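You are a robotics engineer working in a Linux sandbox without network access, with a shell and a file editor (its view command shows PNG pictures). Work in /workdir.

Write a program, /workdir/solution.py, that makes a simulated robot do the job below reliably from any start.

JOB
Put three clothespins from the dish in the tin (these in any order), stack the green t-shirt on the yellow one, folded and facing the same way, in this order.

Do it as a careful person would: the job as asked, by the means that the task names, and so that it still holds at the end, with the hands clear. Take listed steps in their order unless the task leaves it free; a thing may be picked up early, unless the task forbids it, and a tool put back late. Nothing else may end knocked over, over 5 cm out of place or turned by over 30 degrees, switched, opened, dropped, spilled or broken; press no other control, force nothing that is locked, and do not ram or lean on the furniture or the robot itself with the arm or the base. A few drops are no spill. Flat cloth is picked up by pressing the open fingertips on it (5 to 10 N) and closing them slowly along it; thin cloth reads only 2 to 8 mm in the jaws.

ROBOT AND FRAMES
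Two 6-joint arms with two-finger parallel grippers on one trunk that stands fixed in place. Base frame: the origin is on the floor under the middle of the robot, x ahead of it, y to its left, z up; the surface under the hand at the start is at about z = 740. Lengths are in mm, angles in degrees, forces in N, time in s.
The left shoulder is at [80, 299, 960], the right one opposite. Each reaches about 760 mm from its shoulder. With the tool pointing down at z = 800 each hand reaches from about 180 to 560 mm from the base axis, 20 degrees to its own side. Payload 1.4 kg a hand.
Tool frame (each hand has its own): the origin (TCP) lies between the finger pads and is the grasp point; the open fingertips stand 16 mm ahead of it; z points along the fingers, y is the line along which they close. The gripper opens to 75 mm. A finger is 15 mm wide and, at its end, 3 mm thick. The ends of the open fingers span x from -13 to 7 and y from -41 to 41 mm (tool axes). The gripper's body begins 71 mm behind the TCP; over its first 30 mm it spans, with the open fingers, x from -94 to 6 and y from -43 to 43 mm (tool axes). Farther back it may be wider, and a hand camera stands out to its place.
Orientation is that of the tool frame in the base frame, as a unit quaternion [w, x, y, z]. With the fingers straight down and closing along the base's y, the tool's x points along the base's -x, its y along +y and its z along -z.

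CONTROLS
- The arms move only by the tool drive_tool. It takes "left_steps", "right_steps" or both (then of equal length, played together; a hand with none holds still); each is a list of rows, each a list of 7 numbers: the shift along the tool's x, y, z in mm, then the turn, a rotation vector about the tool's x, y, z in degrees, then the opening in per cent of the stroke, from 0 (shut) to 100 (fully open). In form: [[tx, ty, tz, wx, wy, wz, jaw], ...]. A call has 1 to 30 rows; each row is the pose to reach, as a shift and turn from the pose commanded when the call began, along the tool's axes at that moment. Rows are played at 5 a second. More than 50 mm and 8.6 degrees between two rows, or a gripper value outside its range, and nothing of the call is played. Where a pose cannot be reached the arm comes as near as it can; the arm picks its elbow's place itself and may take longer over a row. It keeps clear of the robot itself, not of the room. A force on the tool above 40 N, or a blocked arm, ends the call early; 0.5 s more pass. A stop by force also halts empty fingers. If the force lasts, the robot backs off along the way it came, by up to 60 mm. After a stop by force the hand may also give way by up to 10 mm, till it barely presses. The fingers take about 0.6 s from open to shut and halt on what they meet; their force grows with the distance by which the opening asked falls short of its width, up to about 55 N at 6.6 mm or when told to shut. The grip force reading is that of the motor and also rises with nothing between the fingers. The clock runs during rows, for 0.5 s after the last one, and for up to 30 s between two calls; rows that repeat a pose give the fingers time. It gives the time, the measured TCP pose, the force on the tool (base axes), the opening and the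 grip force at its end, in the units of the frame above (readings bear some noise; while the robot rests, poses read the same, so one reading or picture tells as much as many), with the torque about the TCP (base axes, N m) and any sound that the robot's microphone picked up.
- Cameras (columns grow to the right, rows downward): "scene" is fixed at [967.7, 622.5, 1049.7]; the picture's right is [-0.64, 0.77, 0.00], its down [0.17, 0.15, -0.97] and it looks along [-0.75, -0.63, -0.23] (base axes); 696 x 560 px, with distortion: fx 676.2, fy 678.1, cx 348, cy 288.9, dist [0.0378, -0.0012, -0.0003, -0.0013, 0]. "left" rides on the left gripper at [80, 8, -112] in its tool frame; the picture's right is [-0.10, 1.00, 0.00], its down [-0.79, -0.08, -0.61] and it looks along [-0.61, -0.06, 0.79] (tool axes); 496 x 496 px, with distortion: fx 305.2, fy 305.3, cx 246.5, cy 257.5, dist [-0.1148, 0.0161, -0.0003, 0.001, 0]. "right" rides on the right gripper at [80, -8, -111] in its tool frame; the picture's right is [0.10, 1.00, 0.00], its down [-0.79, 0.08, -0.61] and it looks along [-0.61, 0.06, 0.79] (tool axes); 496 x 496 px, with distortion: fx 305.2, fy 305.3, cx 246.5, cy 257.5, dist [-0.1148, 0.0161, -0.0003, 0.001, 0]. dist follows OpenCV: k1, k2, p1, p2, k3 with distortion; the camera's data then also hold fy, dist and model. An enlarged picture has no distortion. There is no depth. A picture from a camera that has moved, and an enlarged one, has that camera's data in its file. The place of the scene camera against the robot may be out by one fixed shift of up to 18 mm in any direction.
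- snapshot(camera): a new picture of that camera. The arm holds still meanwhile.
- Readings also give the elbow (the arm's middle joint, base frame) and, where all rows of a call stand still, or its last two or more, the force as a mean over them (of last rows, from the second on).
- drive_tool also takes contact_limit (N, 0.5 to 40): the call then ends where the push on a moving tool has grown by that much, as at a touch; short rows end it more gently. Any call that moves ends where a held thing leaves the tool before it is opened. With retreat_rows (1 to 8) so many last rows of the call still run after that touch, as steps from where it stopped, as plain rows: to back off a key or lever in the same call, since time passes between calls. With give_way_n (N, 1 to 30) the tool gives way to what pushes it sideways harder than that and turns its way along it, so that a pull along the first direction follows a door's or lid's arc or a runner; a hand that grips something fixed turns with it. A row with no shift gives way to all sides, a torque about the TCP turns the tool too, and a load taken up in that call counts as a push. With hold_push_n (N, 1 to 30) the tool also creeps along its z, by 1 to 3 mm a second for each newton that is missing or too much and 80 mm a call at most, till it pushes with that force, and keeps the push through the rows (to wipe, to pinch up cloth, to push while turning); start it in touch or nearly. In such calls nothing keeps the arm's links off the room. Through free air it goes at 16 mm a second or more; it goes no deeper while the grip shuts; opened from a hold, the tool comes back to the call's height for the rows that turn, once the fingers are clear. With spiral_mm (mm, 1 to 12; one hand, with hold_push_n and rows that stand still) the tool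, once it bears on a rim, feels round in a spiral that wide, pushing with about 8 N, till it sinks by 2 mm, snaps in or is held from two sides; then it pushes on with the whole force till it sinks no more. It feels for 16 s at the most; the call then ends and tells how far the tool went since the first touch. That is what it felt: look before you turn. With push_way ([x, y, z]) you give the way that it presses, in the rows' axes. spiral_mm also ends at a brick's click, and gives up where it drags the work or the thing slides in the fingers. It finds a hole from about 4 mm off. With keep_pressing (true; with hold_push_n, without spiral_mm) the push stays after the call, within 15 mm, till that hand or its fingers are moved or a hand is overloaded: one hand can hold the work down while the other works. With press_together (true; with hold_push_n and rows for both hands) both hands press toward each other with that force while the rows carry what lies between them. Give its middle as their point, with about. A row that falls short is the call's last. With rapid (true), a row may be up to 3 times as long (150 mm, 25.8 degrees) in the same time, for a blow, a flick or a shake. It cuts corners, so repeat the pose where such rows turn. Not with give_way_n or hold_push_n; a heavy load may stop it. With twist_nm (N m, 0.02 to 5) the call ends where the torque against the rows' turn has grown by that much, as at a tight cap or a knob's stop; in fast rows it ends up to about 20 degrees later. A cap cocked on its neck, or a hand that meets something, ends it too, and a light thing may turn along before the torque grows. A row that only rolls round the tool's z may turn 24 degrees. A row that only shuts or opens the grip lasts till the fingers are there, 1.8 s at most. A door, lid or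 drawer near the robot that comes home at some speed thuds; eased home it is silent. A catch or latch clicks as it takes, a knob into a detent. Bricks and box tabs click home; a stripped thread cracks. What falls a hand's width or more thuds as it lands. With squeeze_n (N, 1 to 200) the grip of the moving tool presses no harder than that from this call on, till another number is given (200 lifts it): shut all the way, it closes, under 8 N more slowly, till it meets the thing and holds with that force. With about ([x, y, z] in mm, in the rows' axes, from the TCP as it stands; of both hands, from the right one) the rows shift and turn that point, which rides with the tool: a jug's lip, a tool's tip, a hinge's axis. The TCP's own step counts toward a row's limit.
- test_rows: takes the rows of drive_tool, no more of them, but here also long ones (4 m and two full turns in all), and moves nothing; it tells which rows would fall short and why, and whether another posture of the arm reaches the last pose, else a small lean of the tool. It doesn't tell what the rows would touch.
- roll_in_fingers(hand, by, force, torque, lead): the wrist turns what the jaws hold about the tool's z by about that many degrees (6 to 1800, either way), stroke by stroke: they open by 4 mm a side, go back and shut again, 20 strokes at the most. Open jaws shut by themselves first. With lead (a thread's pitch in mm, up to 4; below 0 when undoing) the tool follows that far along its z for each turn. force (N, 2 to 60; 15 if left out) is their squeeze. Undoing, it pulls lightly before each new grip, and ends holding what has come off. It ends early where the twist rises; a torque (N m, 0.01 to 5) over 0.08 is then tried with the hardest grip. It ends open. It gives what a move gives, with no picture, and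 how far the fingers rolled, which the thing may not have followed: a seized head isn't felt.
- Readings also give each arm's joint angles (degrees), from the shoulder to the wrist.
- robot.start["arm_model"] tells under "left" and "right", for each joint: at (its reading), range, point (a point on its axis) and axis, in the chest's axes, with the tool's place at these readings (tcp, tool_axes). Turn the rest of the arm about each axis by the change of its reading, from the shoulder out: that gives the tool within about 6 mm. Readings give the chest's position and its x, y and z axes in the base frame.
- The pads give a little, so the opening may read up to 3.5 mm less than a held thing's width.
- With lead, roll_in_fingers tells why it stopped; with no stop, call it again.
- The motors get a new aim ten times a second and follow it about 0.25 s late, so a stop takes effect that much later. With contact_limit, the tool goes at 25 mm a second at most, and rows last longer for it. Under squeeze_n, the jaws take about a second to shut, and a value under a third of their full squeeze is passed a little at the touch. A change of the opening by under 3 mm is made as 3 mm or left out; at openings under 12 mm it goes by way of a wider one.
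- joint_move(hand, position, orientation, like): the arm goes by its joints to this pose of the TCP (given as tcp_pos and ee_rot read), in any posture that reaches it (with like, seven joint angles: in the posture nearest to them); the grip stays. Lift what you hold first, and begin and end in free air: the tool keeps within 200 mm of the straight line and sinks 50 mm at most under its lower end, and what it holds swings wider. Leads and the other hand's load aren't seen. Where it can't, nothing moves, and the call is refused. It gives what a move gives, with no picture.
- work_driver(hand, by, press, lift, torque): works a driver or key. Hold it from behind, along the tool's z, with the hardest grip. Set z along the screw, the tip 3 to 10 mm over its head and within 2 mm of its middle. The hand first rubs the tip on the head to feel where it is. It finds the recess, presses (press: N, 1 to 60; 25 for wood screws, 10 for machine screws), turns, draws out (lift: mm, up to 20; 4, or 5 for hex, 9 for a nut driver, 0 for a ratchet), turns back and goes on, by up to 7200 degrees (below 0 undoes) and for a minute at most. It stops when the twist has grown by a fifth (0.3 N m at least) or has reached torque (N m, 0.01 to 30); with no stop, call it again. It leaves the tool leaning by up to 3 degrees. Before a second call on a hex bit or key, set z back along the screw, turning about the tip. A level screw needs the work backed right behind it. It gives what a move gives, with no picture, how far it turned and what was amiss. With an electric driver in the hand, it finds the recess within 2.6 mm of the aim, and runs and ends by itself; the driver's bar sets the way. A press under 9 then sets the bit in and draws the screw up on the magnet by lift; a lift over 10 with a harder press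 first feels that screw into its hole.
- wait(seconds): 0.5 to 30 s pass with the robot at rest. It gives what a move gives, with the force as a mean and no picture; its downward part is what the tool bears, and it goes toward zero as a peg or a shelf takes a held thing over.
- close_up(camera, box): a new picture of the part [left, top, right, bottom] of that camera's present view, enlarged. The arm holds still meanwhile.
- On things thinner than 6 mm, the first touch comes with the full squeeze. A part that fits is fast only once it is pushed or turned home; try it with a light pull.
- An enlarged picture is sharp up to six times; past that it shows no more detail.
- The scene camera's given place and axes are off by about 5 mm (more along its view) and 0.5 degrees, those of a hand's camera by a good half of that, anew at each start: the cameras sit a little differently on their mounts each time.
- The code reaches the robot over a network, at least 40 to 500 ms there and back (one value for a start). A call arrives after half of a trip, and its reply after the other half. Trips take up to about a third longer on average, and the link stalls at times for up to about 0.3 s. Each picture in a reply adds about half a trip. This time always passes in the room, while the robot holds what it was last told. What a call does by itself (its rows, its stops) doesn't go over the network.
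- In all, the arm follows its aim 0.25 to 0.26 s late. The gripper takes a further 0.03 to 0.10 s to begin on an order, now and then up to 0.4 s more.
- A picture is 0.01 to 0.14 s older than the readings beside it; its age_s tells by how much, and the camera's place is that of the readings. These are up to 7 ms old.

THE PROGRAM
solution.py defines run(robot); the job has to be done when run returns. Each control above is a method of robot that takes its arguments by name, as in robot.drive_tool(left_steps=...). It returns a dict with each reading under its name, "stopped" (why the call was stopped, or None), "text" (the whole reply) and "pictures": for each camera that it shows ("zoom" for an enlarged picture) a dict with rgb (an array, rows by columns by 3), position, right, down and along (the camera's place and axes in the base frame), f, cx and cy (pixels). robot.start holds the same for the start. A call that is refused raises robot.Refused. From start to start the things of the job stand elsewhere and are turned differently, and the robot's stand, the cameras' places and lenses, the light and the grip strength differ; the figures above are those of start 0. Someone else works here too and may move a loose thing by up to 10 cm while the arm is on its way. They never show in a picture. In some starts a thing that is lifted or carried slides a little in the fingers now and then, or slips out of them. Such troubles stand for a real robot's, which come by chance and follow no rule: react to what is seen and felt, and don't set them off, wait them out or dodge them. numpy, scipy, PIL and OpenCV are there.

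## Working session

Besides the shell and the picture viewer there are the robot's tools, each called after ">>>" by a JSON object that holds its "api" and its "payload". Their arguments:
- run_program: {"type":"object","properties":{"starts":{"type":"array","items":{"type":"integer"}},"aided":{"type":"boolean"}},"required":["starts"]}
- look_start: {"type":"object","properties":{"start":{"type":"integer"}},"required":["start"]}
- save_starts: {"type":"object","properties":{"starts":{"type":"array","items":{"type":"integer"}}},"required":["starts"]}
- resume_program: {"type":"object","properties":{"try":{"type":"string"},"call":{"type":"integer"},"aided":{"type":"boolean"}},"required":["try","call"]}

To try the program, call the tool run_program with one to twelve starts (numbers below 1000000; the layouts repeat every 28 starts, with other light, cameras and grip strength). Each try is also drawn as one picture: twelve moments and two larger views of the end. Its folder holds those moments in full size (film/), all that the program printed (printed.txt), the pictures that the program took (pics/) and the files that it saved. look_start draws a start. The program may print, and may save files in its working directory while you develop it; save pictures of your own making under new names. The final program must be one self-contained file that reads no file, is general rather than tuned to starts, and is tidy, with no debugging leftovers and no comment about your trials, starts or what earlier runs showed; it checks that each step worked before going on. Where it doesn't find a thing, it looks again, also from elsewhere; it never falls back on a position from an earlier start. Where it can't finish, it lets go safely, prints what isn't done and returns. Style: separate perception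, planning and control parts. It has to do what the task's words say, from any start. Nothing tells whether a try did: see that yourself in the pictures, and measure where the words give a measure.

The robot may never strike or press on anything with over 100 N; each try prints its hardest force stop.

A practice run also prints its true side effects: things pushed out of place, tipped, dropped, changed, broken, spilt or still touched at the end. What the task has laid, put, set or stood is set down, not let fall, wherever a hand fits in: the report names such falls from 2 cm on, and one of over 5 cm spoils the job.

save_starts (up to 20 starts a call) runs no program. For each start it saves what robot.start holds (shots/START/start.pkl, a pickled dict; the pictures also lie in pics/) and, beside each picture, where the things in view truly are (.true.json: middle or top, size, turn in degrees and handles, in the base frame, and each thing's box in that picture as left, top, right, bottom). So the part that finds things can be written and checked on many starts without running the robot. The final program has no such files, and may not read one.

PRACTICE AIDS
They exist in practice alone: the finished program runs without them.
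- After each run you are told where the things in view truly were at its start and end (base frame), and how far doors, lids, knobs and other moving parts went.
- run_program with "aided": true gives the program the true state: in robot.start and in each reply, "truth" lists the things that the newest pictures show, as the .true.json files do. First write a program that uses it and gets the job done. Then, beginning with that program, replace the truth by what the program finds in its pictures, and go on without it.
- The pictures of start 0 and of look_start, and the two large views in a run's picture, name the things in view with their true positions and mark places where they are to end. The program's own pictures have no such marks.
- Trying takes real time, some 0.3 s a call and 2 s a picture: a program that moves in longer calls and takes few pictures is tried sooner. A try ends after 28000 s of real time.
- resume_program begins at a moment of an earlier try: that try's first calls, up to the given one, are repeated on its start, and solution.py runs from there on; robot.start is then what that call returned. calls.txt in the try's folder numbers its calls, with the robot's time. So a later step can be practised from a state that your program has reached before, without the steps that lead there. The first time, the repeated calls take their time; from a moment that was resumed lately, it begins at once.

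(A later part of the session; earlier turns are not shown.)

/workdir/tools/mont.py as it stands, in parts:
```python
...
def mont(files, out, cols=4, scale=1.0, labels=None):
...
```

>>> {"api": "run_program", "payload": {"starts": [0,1,2,6,9,12,15,20,23,25,26,27], "aided": true}}

```text
start 0: the program ran to its end; ended at 32 s after 24 calls; force stops 0; side effects: wash tee is still touched; picture: runs/006_start0/film.png
truly, at the start (base frame, mm): clothespin middle [500.0, 284.0, 752.0], turned -91.0 degrees; wash tin top [382.0, 228.0, 744.0], turned -84.0 degrees; clothespin middle [552.0, 283.0, 752.0], turned -91.0 degrees; clothespin middle [604.0, 283.0, 752.0], turned -91.0 degrees; green t-shirt middle [490.0, -33.0, 775.0], its own corners (two of the hem, then the upper outer ends) [[483.0, -77.0, 741.0], [463.0, -27.0, 742.0], [481.0, 82.0, 741.0], [548.0, -73.0, 741.0]], the middle of its top edge [491.0, -4.0, 796.0], 18% lying open; tin middle [382.0, 228.0, 762.0], turned -84.0 degrees; dish middle [552.0, 283.0, 744.0], turned -91.0 degrees
truly, at the end (base frame, mm): clothespin middle [500.0, 284.0, 752.0], turned -91.0 degrees; clothespin middle [552.0, 283.0, 752.0], turned -91.0 degrees; clothespin middle [604.0, 283.0, 752.0], turned -91.0 degrees; green t-shirt middle [497.0, -33.0, 766.0], its own corners (two of the hem, then the upper outer ends) [[483.0, -77.0, 741.0], [463.0, -27.0, 742.0], [480.0, 83.0, 741.0], [558.0, -86.0, 741.0]], the middle of its top edge [504.0, 11.0, 775.0], 20% lying open; tin middle [382.0, 228.0, 762.0], turned -84.0 degrees; folded blue t-shirt middle [452.0, -382.0, 750.0], turned -85.0 degrees; dish middle [552.0, 283.0, 744.0], turned -91.0 degrees; folded yellow t-shirt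 middle [452.0, -390.0, 771.0], turned -82.0 degrees; washing basket middle [761.0, -399.0, 790.0], turned -101.0 degrees
s)
    ~~~~~~~~~~^^^^^^^^^^^^^^^^^^^^^^^^^^^^^^^^^^^^^^^^^^^^^
  File "solution.py", line 557, in _play
    raise Failure(f"a move was stopped: {trouble}")
<run_path>.Failure: a move was stopped: stopped in row 4 (right hand): the held thing left the tool; the commanded pose is now the measured one

start 1: the program ran to its end; ended at 154 s after 73 calls; force stops 0; side effects: none; picture: runs/006_start1/film.png
truly, at the start (base frame, mm): clothespin middle [612.0, 227.0, 752.0], turned -111.0 degrees; wash tin top [368.0, 233.0, 744.0], turned -76.0 degrees; clothespin middle [563.0, 245.0, 752.0], turned -111.0 degrees; clothespin middle [515.0, 264.0, 752.0], turned -111.0 degrees; green t-shirt middle [487.0, -29.0, 772.0], its own corners (two of the hem, then the upper outer ends) [[566.0, -25.0, 741.0], [494.0, -34.0, 741.0], [438.0, 69.0, 741.0], [542.0, -106.0, 741.0]], the middle of its top edge [403.0, -7.0, 745.0], 21% lying open; tin middle [368.0, 233.0, 762.0], turned -76.0 degrees; dish middle [563.0, 245.0, 744.0], turned -111.0 degrees; folded yellow t-shirt middle [429.0, -352.0, 771.0], turned -85.0 degrees; folded blue t-shirt middle [430.0, -346.0, 750.0], turned -88.0 degrees
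truly, at the end (base frame, mm): clothespin middle [612.0, 227.0, 752.0], turned -111.0 degrees; clothespin middle [563.0, 245.0, 752.0], turned -111.0 degrees; clothespin middle [515.0, 264.0, 752.0], turned -111.0 degrees; green t-shirt middle [401.0, -38.0, 750.0], its own corners (two of the hem, then the upper outer ends) [[545.0, 160.0, 742.0], [619.0, -119.0, 742.0], [368.0, -254.0, 757.0], [320.0, 153.0, 755.0]], the middle of its top edge [382.0, -80.0, 746.0], 64% lying open; folded yellow t-shirt middle [429.0, -352.0, 771.0], turned -85.0 degrees; dish middle [563.0, 245.0, 744.0], turned -111.0 degrees; tin middle [384.0, 265.0, 762.0], turned -77.0 degrees; folded blue t-shirt middle [430.0, -346.0, 750.0], turned -88.0 degrees

start 2: the program ran to its end; ended at 145 s after 61 calls; force stops 0; side effects: wash tee is still touched; picture: runs/006_start2/film.png
truly, at the start (base frame, mm): clothespin middle [611.0, 236.0, 752.0], turned -110.0 degrees; wash tin top [376.0, 273.0, 744.0], turned -86.0 degrees; clothespin middle [562.0, 254.0, 752.0], turned -110.0 degrees; clothespin middle [513.0, 271.0, 752.0], turned -110.0 degrees; green t-shirt middle [493.0, -11.0, 772.0], its own corners (two of the hem, then the upper outer ends) [[414.0, -16.0, 741.0], [486.0, -7.0, 741.0], [542.0, -109.0, 741.0], [438.0, 66.0, 741.0]], the middle of its top edge [577.0, -33.0, 745.0], 20% lying open; tin middle [376.0, 273.0, 762.0], turned -86.0 degrees; dish middle [562.0, 254.0, 744.0], turned -110.0 degrees; folded yellow t-shirt middle [442.0, -362.0, 771.0], turned -90.0 degrees; folded blue t-shirt middle [441.0, -359.0, 750.0], turned -92.0 degrees
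truly, at the end (base frame, mm): clothespin middle [611.0, 236.0, 752.0], turned -110.0 degrees; clothespin middle [562.0, 254.0, 752.0], turned -110.0 degrees; clothespin middle [513.0, 271.0, 752.0], turned -110.0 degrees; green t-shirt middle [355.0, -9.0, 755.0], its own corners (two of the hem, then the upper outer ends) [[320.0, -171.0, 745.0], [489.0, 32.0, 746.0], [374.0, 93.0, 774.0], [395.0, -153.0, 741.0]], the middle of its top edge [324.0, 83.0, 742.0], 28% lying open; folded blue t-shirt middle [441.0, -359.0, 750.0], turned -92.0 degrees; folded yellow t-shirt middle [442.0, -362.0, 771.0], turned -90.0 degrees; dish middle [562.0, 254.0, 744.0], turned -110.0 degrees; tin middle [376.0, 273.0, 762.0], turned -86.0 degrees
s)
    ~~~~~~~~~~^^^^^^^^^^^^^^^^^^^^^^^^^^^^^^^^^^^^^^^^^^^^^
  File "solution.py", line 557, in _play
    raise Failure(f"a move was stopped: {trouble}")
<run_path>.Failure: a move was stopped: stopped in row 4 (right hand): the held thing left the tool; the commanded pose is now the measured one

start 6: the program ran to its end; ended at 135 s after 74 calls; force stops 0; side effects: none; picture: runs/006_start6/film.png
truly, at the start (base frame, mm): clothespin middle [519.0, 342.0, 752.0], turned -95.0 degrees; wash tin top [389.0, 347.0, 744.0], turned -91.0 degrees; clothespin middle [571.0, 338.0, 752.0], turned -95.0 degrees; clothespin middle [623.0, 333.0, 752.0], turned -95.0 degrees; green t-shirt middle [490.0, 93.0, 775.0], its own corners (two of the hem, then the upper outer ends) [[497.0, 137.0, 741.0], [517.0, 87.0, 742.0], [499.0, -23.0, 741.0], [432.0, 132.0, 741.0]], the middle of its top edge [489.0, 63.0, 797.0], 18% lying open; tin middle [389.0, 347.0, 762.0], turned -91.0 degrees; folded yellow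 t-shirt middle [433.0, -295.0, 771.0], turned -89.0 degrees; folded blue t-shirt middle [432.0, -292.0, 750.0], turned -91.0 degrees; dish middle [571.0, 338.0, 744.0], turned -95.0 degrees
truly, at the end (base frame, mm): clothespin middle [519.0, 342.0, 752.0], turned -95.0 degrees; clothespin middle [571.0, 338.0, 752.0], turned -95.0 degrees; clothespin middle [623.0, 333.0, 752.0], turned -95.0 degrees; green t-shirt middle [359.0, 5.0, 751.0], its own corners (two of the hem, then the upper outer ends) [[467.0, -180.0, 742.0], [553.0, 115.0, 752.0], [337.0, 233.0, 749.0], [344.0, -137.0, 771.0]], the middle of its top edge [357.0, -2.0, 746.0], 53% lying open; folded yellow t-shirt middle [433.0, -295.0, 771.0], turned -89.0 degrees; tin middle [389.0, 347.0, 762.0], turned -91.0 degrees; folded blue t-shirt middle [432.0, -292.0, 750.0], turned -91.0 degrees; dish middle [571.0, 338.0, 744.0], turned -95.0 degrees; washing basket middle [712.0, -281.0, 790.0], turned -86.0 degrees

start 9: the program ran to its end; ended at 158 s after 73 calls; force stops 0; side effects: none; picture: runs/006_start9/film.png
truly, at the start (base frame, mm): clothespin middle [605.0, 306.0, 752.0], turned -118.0 degrees; wash tin top [380.0, 391.0, 744.0], turned -90.0 degrees; clothespin middle [559.0, 331.0, 752.0], turned -118.0 degrees; clothespin middle [513.0, 355.0, 752.0], turned -118.0 degrees; green t-shirt middle [490.0, 93.0, 775.0], its own corners (two of the hem, then the upper outer ends) [[497.0, 137.0, 741.0], [517.0, 87.0, 742.0], [499.0, -23.0, 741.0], [432.0, 133.0, 741.0]], the middle of its top edge [489.0, 64.0, 797.0], 18% lying open; folded yellow t-shirt middle [433.0, -295.0, 771.0], turned -89.0 degrees; folded blue t-shirt middle [432.0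, -292.0, 750.0], turned -91.0 degrees; tin middle [380.0, 391.0, 762.0], turned -90.0 degrees; washing basket middle [728.0, -280.0, 790.0], turned -80.0 degrees; dish middle [559.0, 331.0, 744.0], turned -118.0 degrees
truly, at the end (base frame, mm): clothespin middle [605.0, 306.0, 752.0], turned -118.0 degrees; clothespin middle [559.0, 331.0, 752.0], turned -118.0 degrees; clothespin middle [513.0, 355.0, 752.0], turned -118.0 degrees; green t-shirt middle [329.0, 76.0, 757.0], its own corners (two of the hem, then the upper outer ends) [[276.0, -5.0, 799.0], [353.0, -27.0, 779.0], [298.0, 247.0, 763.0], [423.0, 182.0, 743.0]], the middle of its top edge [300.0, 232.0, 763.0], 28% lying open; dish middle [559.0, 331.0, 744.0], turned -118.0 degrees; folded yellow t-shirt middle [433.0, -295.0, 771.0], turned -89.0 degrees; tin middle [380.0, 391.0, 762.0], turned -90.0 degrees; folded blue t-shirt middle [432.0, -292.0, 750.0], turned -91.0 degrees; washing basket middle [728.0, -280.0, 790.0], turned -80.0 degrees

start 12: the program ran to its end; ended at 135 s after 71 calls; force stops 0; side effects: none; picture: runs/006_start12/film.png
truly, at the start (base frame, mm): clothespin middle [560.0, 410.0, 752.0], turned -71.0 degrees; wash tin top [322.0, 383.0, 744.0], turned -69.0 degrees; clothespin middle [462.0, 376.0, 752.0], turned -71.0 degrees; clothespin middle [511.0, 393.0, 752.0], turned -71.0 degrees; green t-shirt middle [437.0, 121.0, 772.0], its own corners (two of the hem, then the upper outer ends) [[516.0, 125.0, 741.0], [444.0, 116.0, 741.0], [388.0, 219.0, 741.0], [492.0, 44.0, 741.0]], the middle of its top edge [353.0, 143.0, 745.0], 21% lying open; tin middle [322.0, 383.0, 762.0], turned -69.0 degrees; dish middle [511.0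, 393.0, 744.0], turned -71.0 degrees; folded yellow t-shirt middle [376.0, -269.0, 771.0], turned -89.0 degrees; folded blue t-shirt middle [374.0, -266.0, 750.0], turned -92.0 degrees
truly, at the end (base frame, mm): clothespin middle [560.0, 410.0, 752.0], turned -71.0 degrees; clothespin middle [462.0, 376.0, 752.0], turned -71.0 degrees; clothespin middle [511.0, 393.0, 752.0], turned -71.0 degrees; green t-shirt middle [381.0, 86.0, 753.0], its own corners (two of the hem, then the upper outer ends) [[314.0, 156.0, 780.0], [385.0, 198.0, 747.0], [327.0, -88.0, 767.0], [545.0, 188.0, 746.0]], the middle of its top edge [463.0, -48.0, 742.0], 50% lying open; dish middle [511.0, 393.0, 744.0], turned -71.0 degrees; tin middle [322.0, 383.0, 762.0], turned -69.0 degrees; washing basket middle [683.0, -236.0, 790.0], turned -102.0 degrees

start 15: the program ran to its end; ended at 146 s after 74 calls; force stops 0; side effects: none; picture: runs/006_start15/film.png
truly, at the start (base frame, mm): clothespin middle [620.0, 131.0, 752.0], turned -97.0 degrees; wash tin top [390.0, 161.0, 744.0], turned -95.0 degrees; clothespin middle [568.0, 137.0, 752.0], turned -97.0 degrees; clothespin middle [517.0, 143.0, 752.0], turned -97.0 degrees; green t-shirt middle [487.0, -129.0, 772.0], its own corners (two of the hem, then the upper outer ends) [[566.0, -125.0, 741.0], [494.0, -134.0, 741.0], [438.0, -31.0, 741.0], [542.0, -206.0, 741.0]], the middle of its top edge [403.0, -107.0, 745.0], 21% lying open; tin middle [390.0, 161.0, 762.0], turned -95.0 degrees; dish middle [568.0, 137.0, 744.0], turned -97.0 degrees
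truly, at the end (base frame, mm): clothespin middle [620.0, 131.0, 752.0], turned -97.0 degrees; clothespin middle [568.0, 137.0, 752.0], turned -97.0 degrees; clothespin middle [517.0, 143.0, 752.0], turned -97.0 degrees; green t-shirt middle [380.0, -118.0, 748.0], its own corners (two of the hem, then the upper outer ends) [[551.0, 25.0, 742.0], [572.0, -241.0, 742.0], [332.0, -338.0, 751.0], [256.0, 66.0, 737.0]], the middle of its top edge [389.0, -106.0, 746.0], 62% lying open; dish middle [568.0, 137.0, 744.0], turned -97.0 degrees; tin middle [390.0, 161.0, 762.0], turned -95.0 degrees; folded yellow t-shirt middle [441.0, -497.0, 771.0], turned -85.0 degrees; folded blue t-shirt middle [441.0, -491.0, 750.0], turned -88.0 degrees; washing basket middle [735.0, -466.0, 790.0], turned -86.0 degrees

start 20: the program ran to its end; ended at 144 s after 72 calls; force stops 0; side effects: none; picture: runs/006_start20/film.png
truly, at the start (base frame, mm): clothespin middle [514.0, 228.0, 752.0], turned -79.0 degrees; wash tin top [366.0, 199.0, 744.0], turned -73.0 degrees; clothespin middle [616.0, 249.0, 752.0], turned -79.0 degrees; clothespin middle [565.0, 239.0, 752.0], turned -79.0 degrees; green t-shirt middle [490.0, -83.0, 775.0], its own corners (two of the hem, then the upper outer ends) [[483.0, -127.0, 741.0], [463.0, -77.0, 742.0], [481.0, 32.0, 741.0], [548.0, -123.0, 741.0]], the middle of its top edge [491.0, -54.0, 796.0], 18% lying open; tin middle [366.0, 199.0, 762.0], turned -73.0 degrees; dish middle [565.0, 239.0, 744.0], turned -79.0 degrees
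truly, at the end (base frame, mm): clothespin middle [514.0, 228.0, 752.0], turned -79.0 degrees; clothespin middle [616.0, 249.0, 752.0], turned -79.0 degrees; clothespin middle [565.0, 239.0, 752.0], turned -79.0 degrees; green t-shirt middle [392.0, -103.0, 749.0], its own corners (two of the hem, then the upper outer ends) [[592.0, 41.0, 750.0], [555.0, -240.0, 745.0], [339.0, -311.0, 742.0], [342.0, 87.0, 751.0]], the middle of its top edge [379.0, -124.0, 750.0], 63% lying open; folded yellow t-shirt middle [432.0, -438.0, 771.0], turned -88.0 degrees; tin middle [368.0, 204.0, 762.0], turned -73.0 degrees; folded blue t-shirt middle [431.0, -434.0, 750.0], turned -90.0 degrees; dish middle [565.0, 239.0, 744.0], turned -79.0 degrees; washing basket middle [715.0, -454.0, 790.0], turned -87.0 degrees

start 23: the program ran to its end; ended at 80 s after 47 calls; force stops 0; side effects: wash tee is still touched; picture: runs/006_start23/film.png
truly, at the start (base frame, mm): clothespin middle [465.0, 382.0, 752.0], turned -91.0 degrees; wash tin top [323.0, 449.0, 744.0], turned -93.0 degrees; clothespin middle [517.0, 381.0, 752.0], turned -91.0 degrees; clothespin middle [569.0, 380.0, 752.0], turned -91.0 degrees; green t-shirt middle [440.0, 143.0, 775.0], its own corners (two of the hem, then the upper outer ends) [[447.0, 187.0, 741.0], [467.0, 137.0, 742.0], [450.0, 27.0, 741.0], [382.0, 182.0, 741.0]], the middle of its top edge [439.0, 113.0, 797.0], 18% lying open; tin middle [323.0, 449.0, 762.0], turned -93.0 degrees; dish middle [517.0, 381.0, 744.0], turned -91.0 degrees; folded yellow t-shirt middle [400.0, -287.0, 771.0], turned -90.0 degrees; folded blue t-shirt middle [398.0, -285.0, 750.0], turned -93.0 degrees
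truly, at the end (base frame, mm): clothespin middle [465.0, 382.0, 752.0], turned -91.0 degrees; wash tin top [323.0, 449.0, 744.0], turned -93.0 degrees; clothespin middle [517.0, 381.0, 752.0], turned -91.0 degrees; clothespin middle [569.0, 380.0, 752.0], turned -91.0 degrees; green t-shirt middle [388.0, 48.0, 757.0], its own corners (two of the hem, then the upper outer ends) [[358.0, -12.0, 773.0], [387.0, -63.0, 776.0], [485.0, 146.0, 741.0], [428.0, 187.0, 742.0]], the middle of its top edge [476.0, 107.0, 741.0], 28% lying open; dish middle [517.0, 381.0, 744.0], turned -91.0 degrees; tin middle [323.0, 449.0, 762.0], turned -93.0 degrees; washing basket middle [694.0, -257.0, 790.0], turned -93.0 degrees
s)
    ~~~~~~~~~~^^^^^^^^^^^^^^^^^^^^^^^^^^^^^^^^^^^^^^^^^^^^^
  File "solution.py", line 557, in _play
    raise Failure(f"a move was stopped: {trouble}")
<run_path>.Failure: a move was stopped: stopped in row 2 (right hand): the held thing left the tool; the commanded pose is now the measured one

start 25: the program ran to its end; ended at 73 s after 45 calls; force stops 0; side effects: none; picture: runs/006_start25/film.png
truly, at the start (base frame, mm): clothespin middle [597.0, 246.0, 752.0], turned -97.0 degrees; wash tin top [384.0, 299.0, 744.0], turned -90.0 degrees; clothespin middle [545.0, 252.0, 752.0], turned -97.0 degrees; clothespin middle [493.0, 258.0, 752.0], turned -97.0 degrees; green t-shirt middle [487.0, -29.0, 772.0], its own corners (two of the hem, then the upper outer ends) [[566.0, -25.0, 741.0], [494.0, -34.0, 741.0], [438.0, 69.0, 741.0], [542.0, -106.0, 741.0]], the middle of its top edge [403.0, -7.0, 745.0], 21% lying open; tin middle [384.0, 299.0, 762.0], turned -90.0 degrees; dish middle [545.0, 252.0, 744.0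], turned -97.0 degrees; folded yellow t-shirt middle [429.0, -360.0, 771.0], turned -89.0 degrees; folded blue t-shirt middle [427.0, -356.0, 750.0], turned -91.0 degrees
truly, at the end (base frame, mm): clothespin middle [597.0, 246.0, 752.0], turned -97.0 degrees; clothespin middle [545.0, 252.0, 752.0], turned -97.0 degrees; clothespin middle [493.0, 258.0, 752.0], turned -97.0 degrees; green t-shirt middle [349.0, 61.0, 766.0], its own corners (two of the hem, then the upper outer ends) [[377.0, 74.0, 742.0], [293.0, 92.0, 745.0], [356.0, -22.0, 748.0], [435.0, 105.0, 743.0]], the middle of its top edge [286.0, 69.0, 779.0], 19% lying open; tin middle [384.0, 299.0, 762.0], turned -90.0 degrees; dish middle [545.0, 252.0, 744.0], turned -97.0 degrees; folded blue t-shirt middle [427.0, -356.0, 750.0], turned -91.0 degrees; folded yellow t-shirt middle [429.0, -360.0, 771.0], turned -89.0 degrees
lay(rows[first:first + self.MOST_ROWS], options)
    ~~~~~~~~~~^^^^^^^^^^^^^^^^^^^^^^^^^^^^^^^^^^^^^^^^^^^^^
  File "solution.py", line 557, in _play
    raise Failure(f"a move was stopped: {trouble}")
<run_path>.Failure: a move was stopped: right hand out of reach, approached as far as the arm can

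start 26: the program ran to its end; ended at 100 s after 47 calls; force stops 0; side effects: wash tee is still touched; picture: runs/006_start26/film.png
truly, at the start (base frame, mm): clothespin middle [619.0, 155.0, 752.0], turned -86.0 degrees; wash tin top [367.0, 168.0, 744.0], turned -93.0 degrees; clothespin middle [515.0, 147.0, 752.0], turned -86.0 degrees; clothespin middle [567.0, 151.0, 752.0], turned -86.0 degrees; green t-shirt middle [490.0, -133.0, 775.0], its own corners (two of the hem, then the upper outer ends) [[483.0, -177.0, 741.0], [463.0, -127.0, 742.0], [480.0, -18.0, 741.0], [548.0, -173.0, 741.0]], the middle of its top edge [491.0, -104.0, 796.0], 18% lying open; tin middle [367.0, 168.0, 762.0], turned -93.0 degrees; dish middle [567.0, 151.0, 744.0], turned -86.0 degrees
truly, at the end (base frame, mm): clothespin middle [619.0, 155.0, 752.0], turned -86.0 degrees; wash tin top [367.0, 168.0, 744.0], turned -93.0 degrees; clothespin middle [515.0, 147.0, 752.0], turned -86.0 degrees; clothespin middle [567.0, 151.0, 752.0], turned -86.0 degrees; green t-shirt middle [406.0, -80.0, 761.0], its own corners (two of the hem, then the upper outer ends) [[384.0, 63.0, 752.0], [349.0, -117.0, 772.0], [526.0, -151.0, 741.0], [490.0, -80.0, 744.0]], the middle of its top edge [411.0, -183.0, 744.0], 25% lying open; tin middle [367.0, 168.0, 762.0], turned -93.0 degrees; dish middle [567.0, 151.0, 744.0], turned -86.0 degrees; folded blue t-shirt middle [436.0, -463.0, 750.0], turned -85.0 degrees; folded yellow t-shirt middle [436.0, -471.0, 771.0], turned -83.0 degrees; washing basket middle [757.0, -490.0, 790.0], turned -106.0 degrees
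ns)
    ~~~~~~~~~~^^^^^^^^^^^^^^^^^^^^^^^^^^^^^^^^^^^^^^^^^^^^^
  File "solution.py", line 557, in _play
    raise Failure(f"a move was stopped: {trouble}")
<run_path>.Failure: a move was stopped: stopped in row 4 (left hand): the held thing left the tool; the commanded pose is now the measured one

start 27: the program ran to its end; ended at 42 s after 24 calls; force stops 0; side effects: wash tee is still touched; picture: runs/006_start27/film.png
truly, at the start (base frame, mm): clothespin middle [564.0, 241.0, 752.0], turned -93.0 degrees; wash tin top [377.0, 235.0, 744.0], turned -79.0 degrees; clothespin middle [616.0, 238.0, 752.0], turned -93.0 degrees; clothespin middle [512.0, 244.0, 752.0], turned -93.0 degrees; green t-shirt middle [487.0, -29.0, 772.0], its own corners (two of the hem, then the upper outer ends) [[566.0, -25.0, 741.0], [494.0, -34.0, 741.0], [438.0, 69.0, 741.0], [542.0, -106.0, 741.0]], the middle of its top edge [403.0, -7.0, 745.0], 21% lying open; tin middle [377.0, 235.0, 762.0], turned -79.0 degrees; dish middle [564.0, 241.0, 744.0], turned -93.0 degrees; folded yellow t-shirt middle [449.0, -362.0, 771.0], turned -104.0 degrees; folded blue t-shirt middle [448.0, -360.0, 750.0], turned -107.0 degrees
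truly, at the end (base frame, mm): clothespin middle [564.0, 241.0, 752.0], turned -93.0 degrees; clothespin middle [616.0, 238.0, 752.0], turned -93.0 degrees; clothespin middle [512.0, 244.0, 752.0], turned -93.0 degrees; green t-shirt middle [489.0, -24.0, 767.0], its own corners (two of the hem, then the upper outer ends) [[566.0, -25.0, 741.0], [494.0, -28.0, 741.0], [434.0, 59.0, 749.0], [542.0, -106.0, 741.0]], the middle of its top edge [401.0, -5.0, 745.0], 20% lying open; tin middle [377.0, 235.0, 762.0], turned -79.0 degrees; dish middle [564.0, 241.0, 744.0], turned -93.0 degrees; folded yellow t-shirt middle [449.0, -362.0, 771.0], turned -104.0 degrees; folded blue t-shirt middle [448.0, -360.0, 750.0], turned -107.0 degrees
ns)
    ~~~~~~~~~~^^^^^^^^^^^^^^^^^^^^^^^^^^^^^^^^^^^^^^^^^^^^^
  File "solution.py", line 557, in _play
    raise Failure(f"a move was stopped: {trouble}")
<run_path>.Failure: a move was stopped: stopped in row 4 (left hand): the held thing left the tool; the commanded pose is now the measured one
```

```bash
cd /workdir && for s in 0 1 2 6 9 12 15 20 23 25 26 27; do echo "== $s: $(grep -E '^#' runs/006_start$s/log.txt | tail -1 | cut -c1-30) $(grep GOT runs/006_start$s/log.txt | sed 's/.*} {//; s/[a-z'"'"':}]//g' | tr '\n' '|')"; done; python3 - <<'E'
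import sys,glob; sys.path.insert(0,'tools'); from mont import mont
import numpy as np
for name,S in (('a',[1,6,15,20]),('b',[2,9,12,23,25,26])):
    F=[];L=[]
    for s in S:
        f=sorted(glob.glob(f'runs/006_start{s}/top*.jpg'))[:5] if 0 else sorted(glob.glob(f'runs/006_start{s}/top*.jpg'))[-5:]
        F+=f+[np.zeros((10,10,3),np.uint8)]*(5-len(f)); L+=[f'{s} '+x.split('/')[-1][3:-4] for x in f]+['']*(5-len(f))
    mont(F,f'v/u{name}.jpg',5,0.8,L)
E
```

```text
== 0: #24 t=31.6 real=110 rows=8 R [ 
== 1: #71 t=153.6 real=848 rows=5 L   3.4| 3.7| 3.4,  3.7| 4.1,  3.7|
== 2: #61 t=144.8 real=939 rows=8 L   4.4| 4.0| 8.8,  4.2|
== 6: #72 t=134.4 real=838 rows=5 L   6.6| 4.9| 4.4,  8.5| 3.8,  6.4|
== 9: #71 t=156.7 real=943 rows=5 L   8.0| 7.6| 4.8,  6.2| 4.0,  7.6|
== 12: #69 t=135.0 real=854 rows=5 L   4.3| 5.5| 5.5,  9.8| 4.7,  3.5|
== 15: #72 t=145.2 real=861 rows=5 L   4.2| 5.2| 8.7,  4.1| 7.2,  3.6|
== 20: #70 t=143.5 real=757 rows=5 L   6.9| 4.2| 6.6,  3.0| 3.0,  4.2|
== 23: #47 t=79.9 real=442 rows=8 L [  7.9| 5.9|
== 25: #45 t=73.0 real=427 rows=9 L [  4.4| 7.0|
== 26: #47 t=99.9 real=558 rows=8 L [  4.2| 3.7|
== 27: #24 t=41.7 real=151 rows=8 L [ 
```

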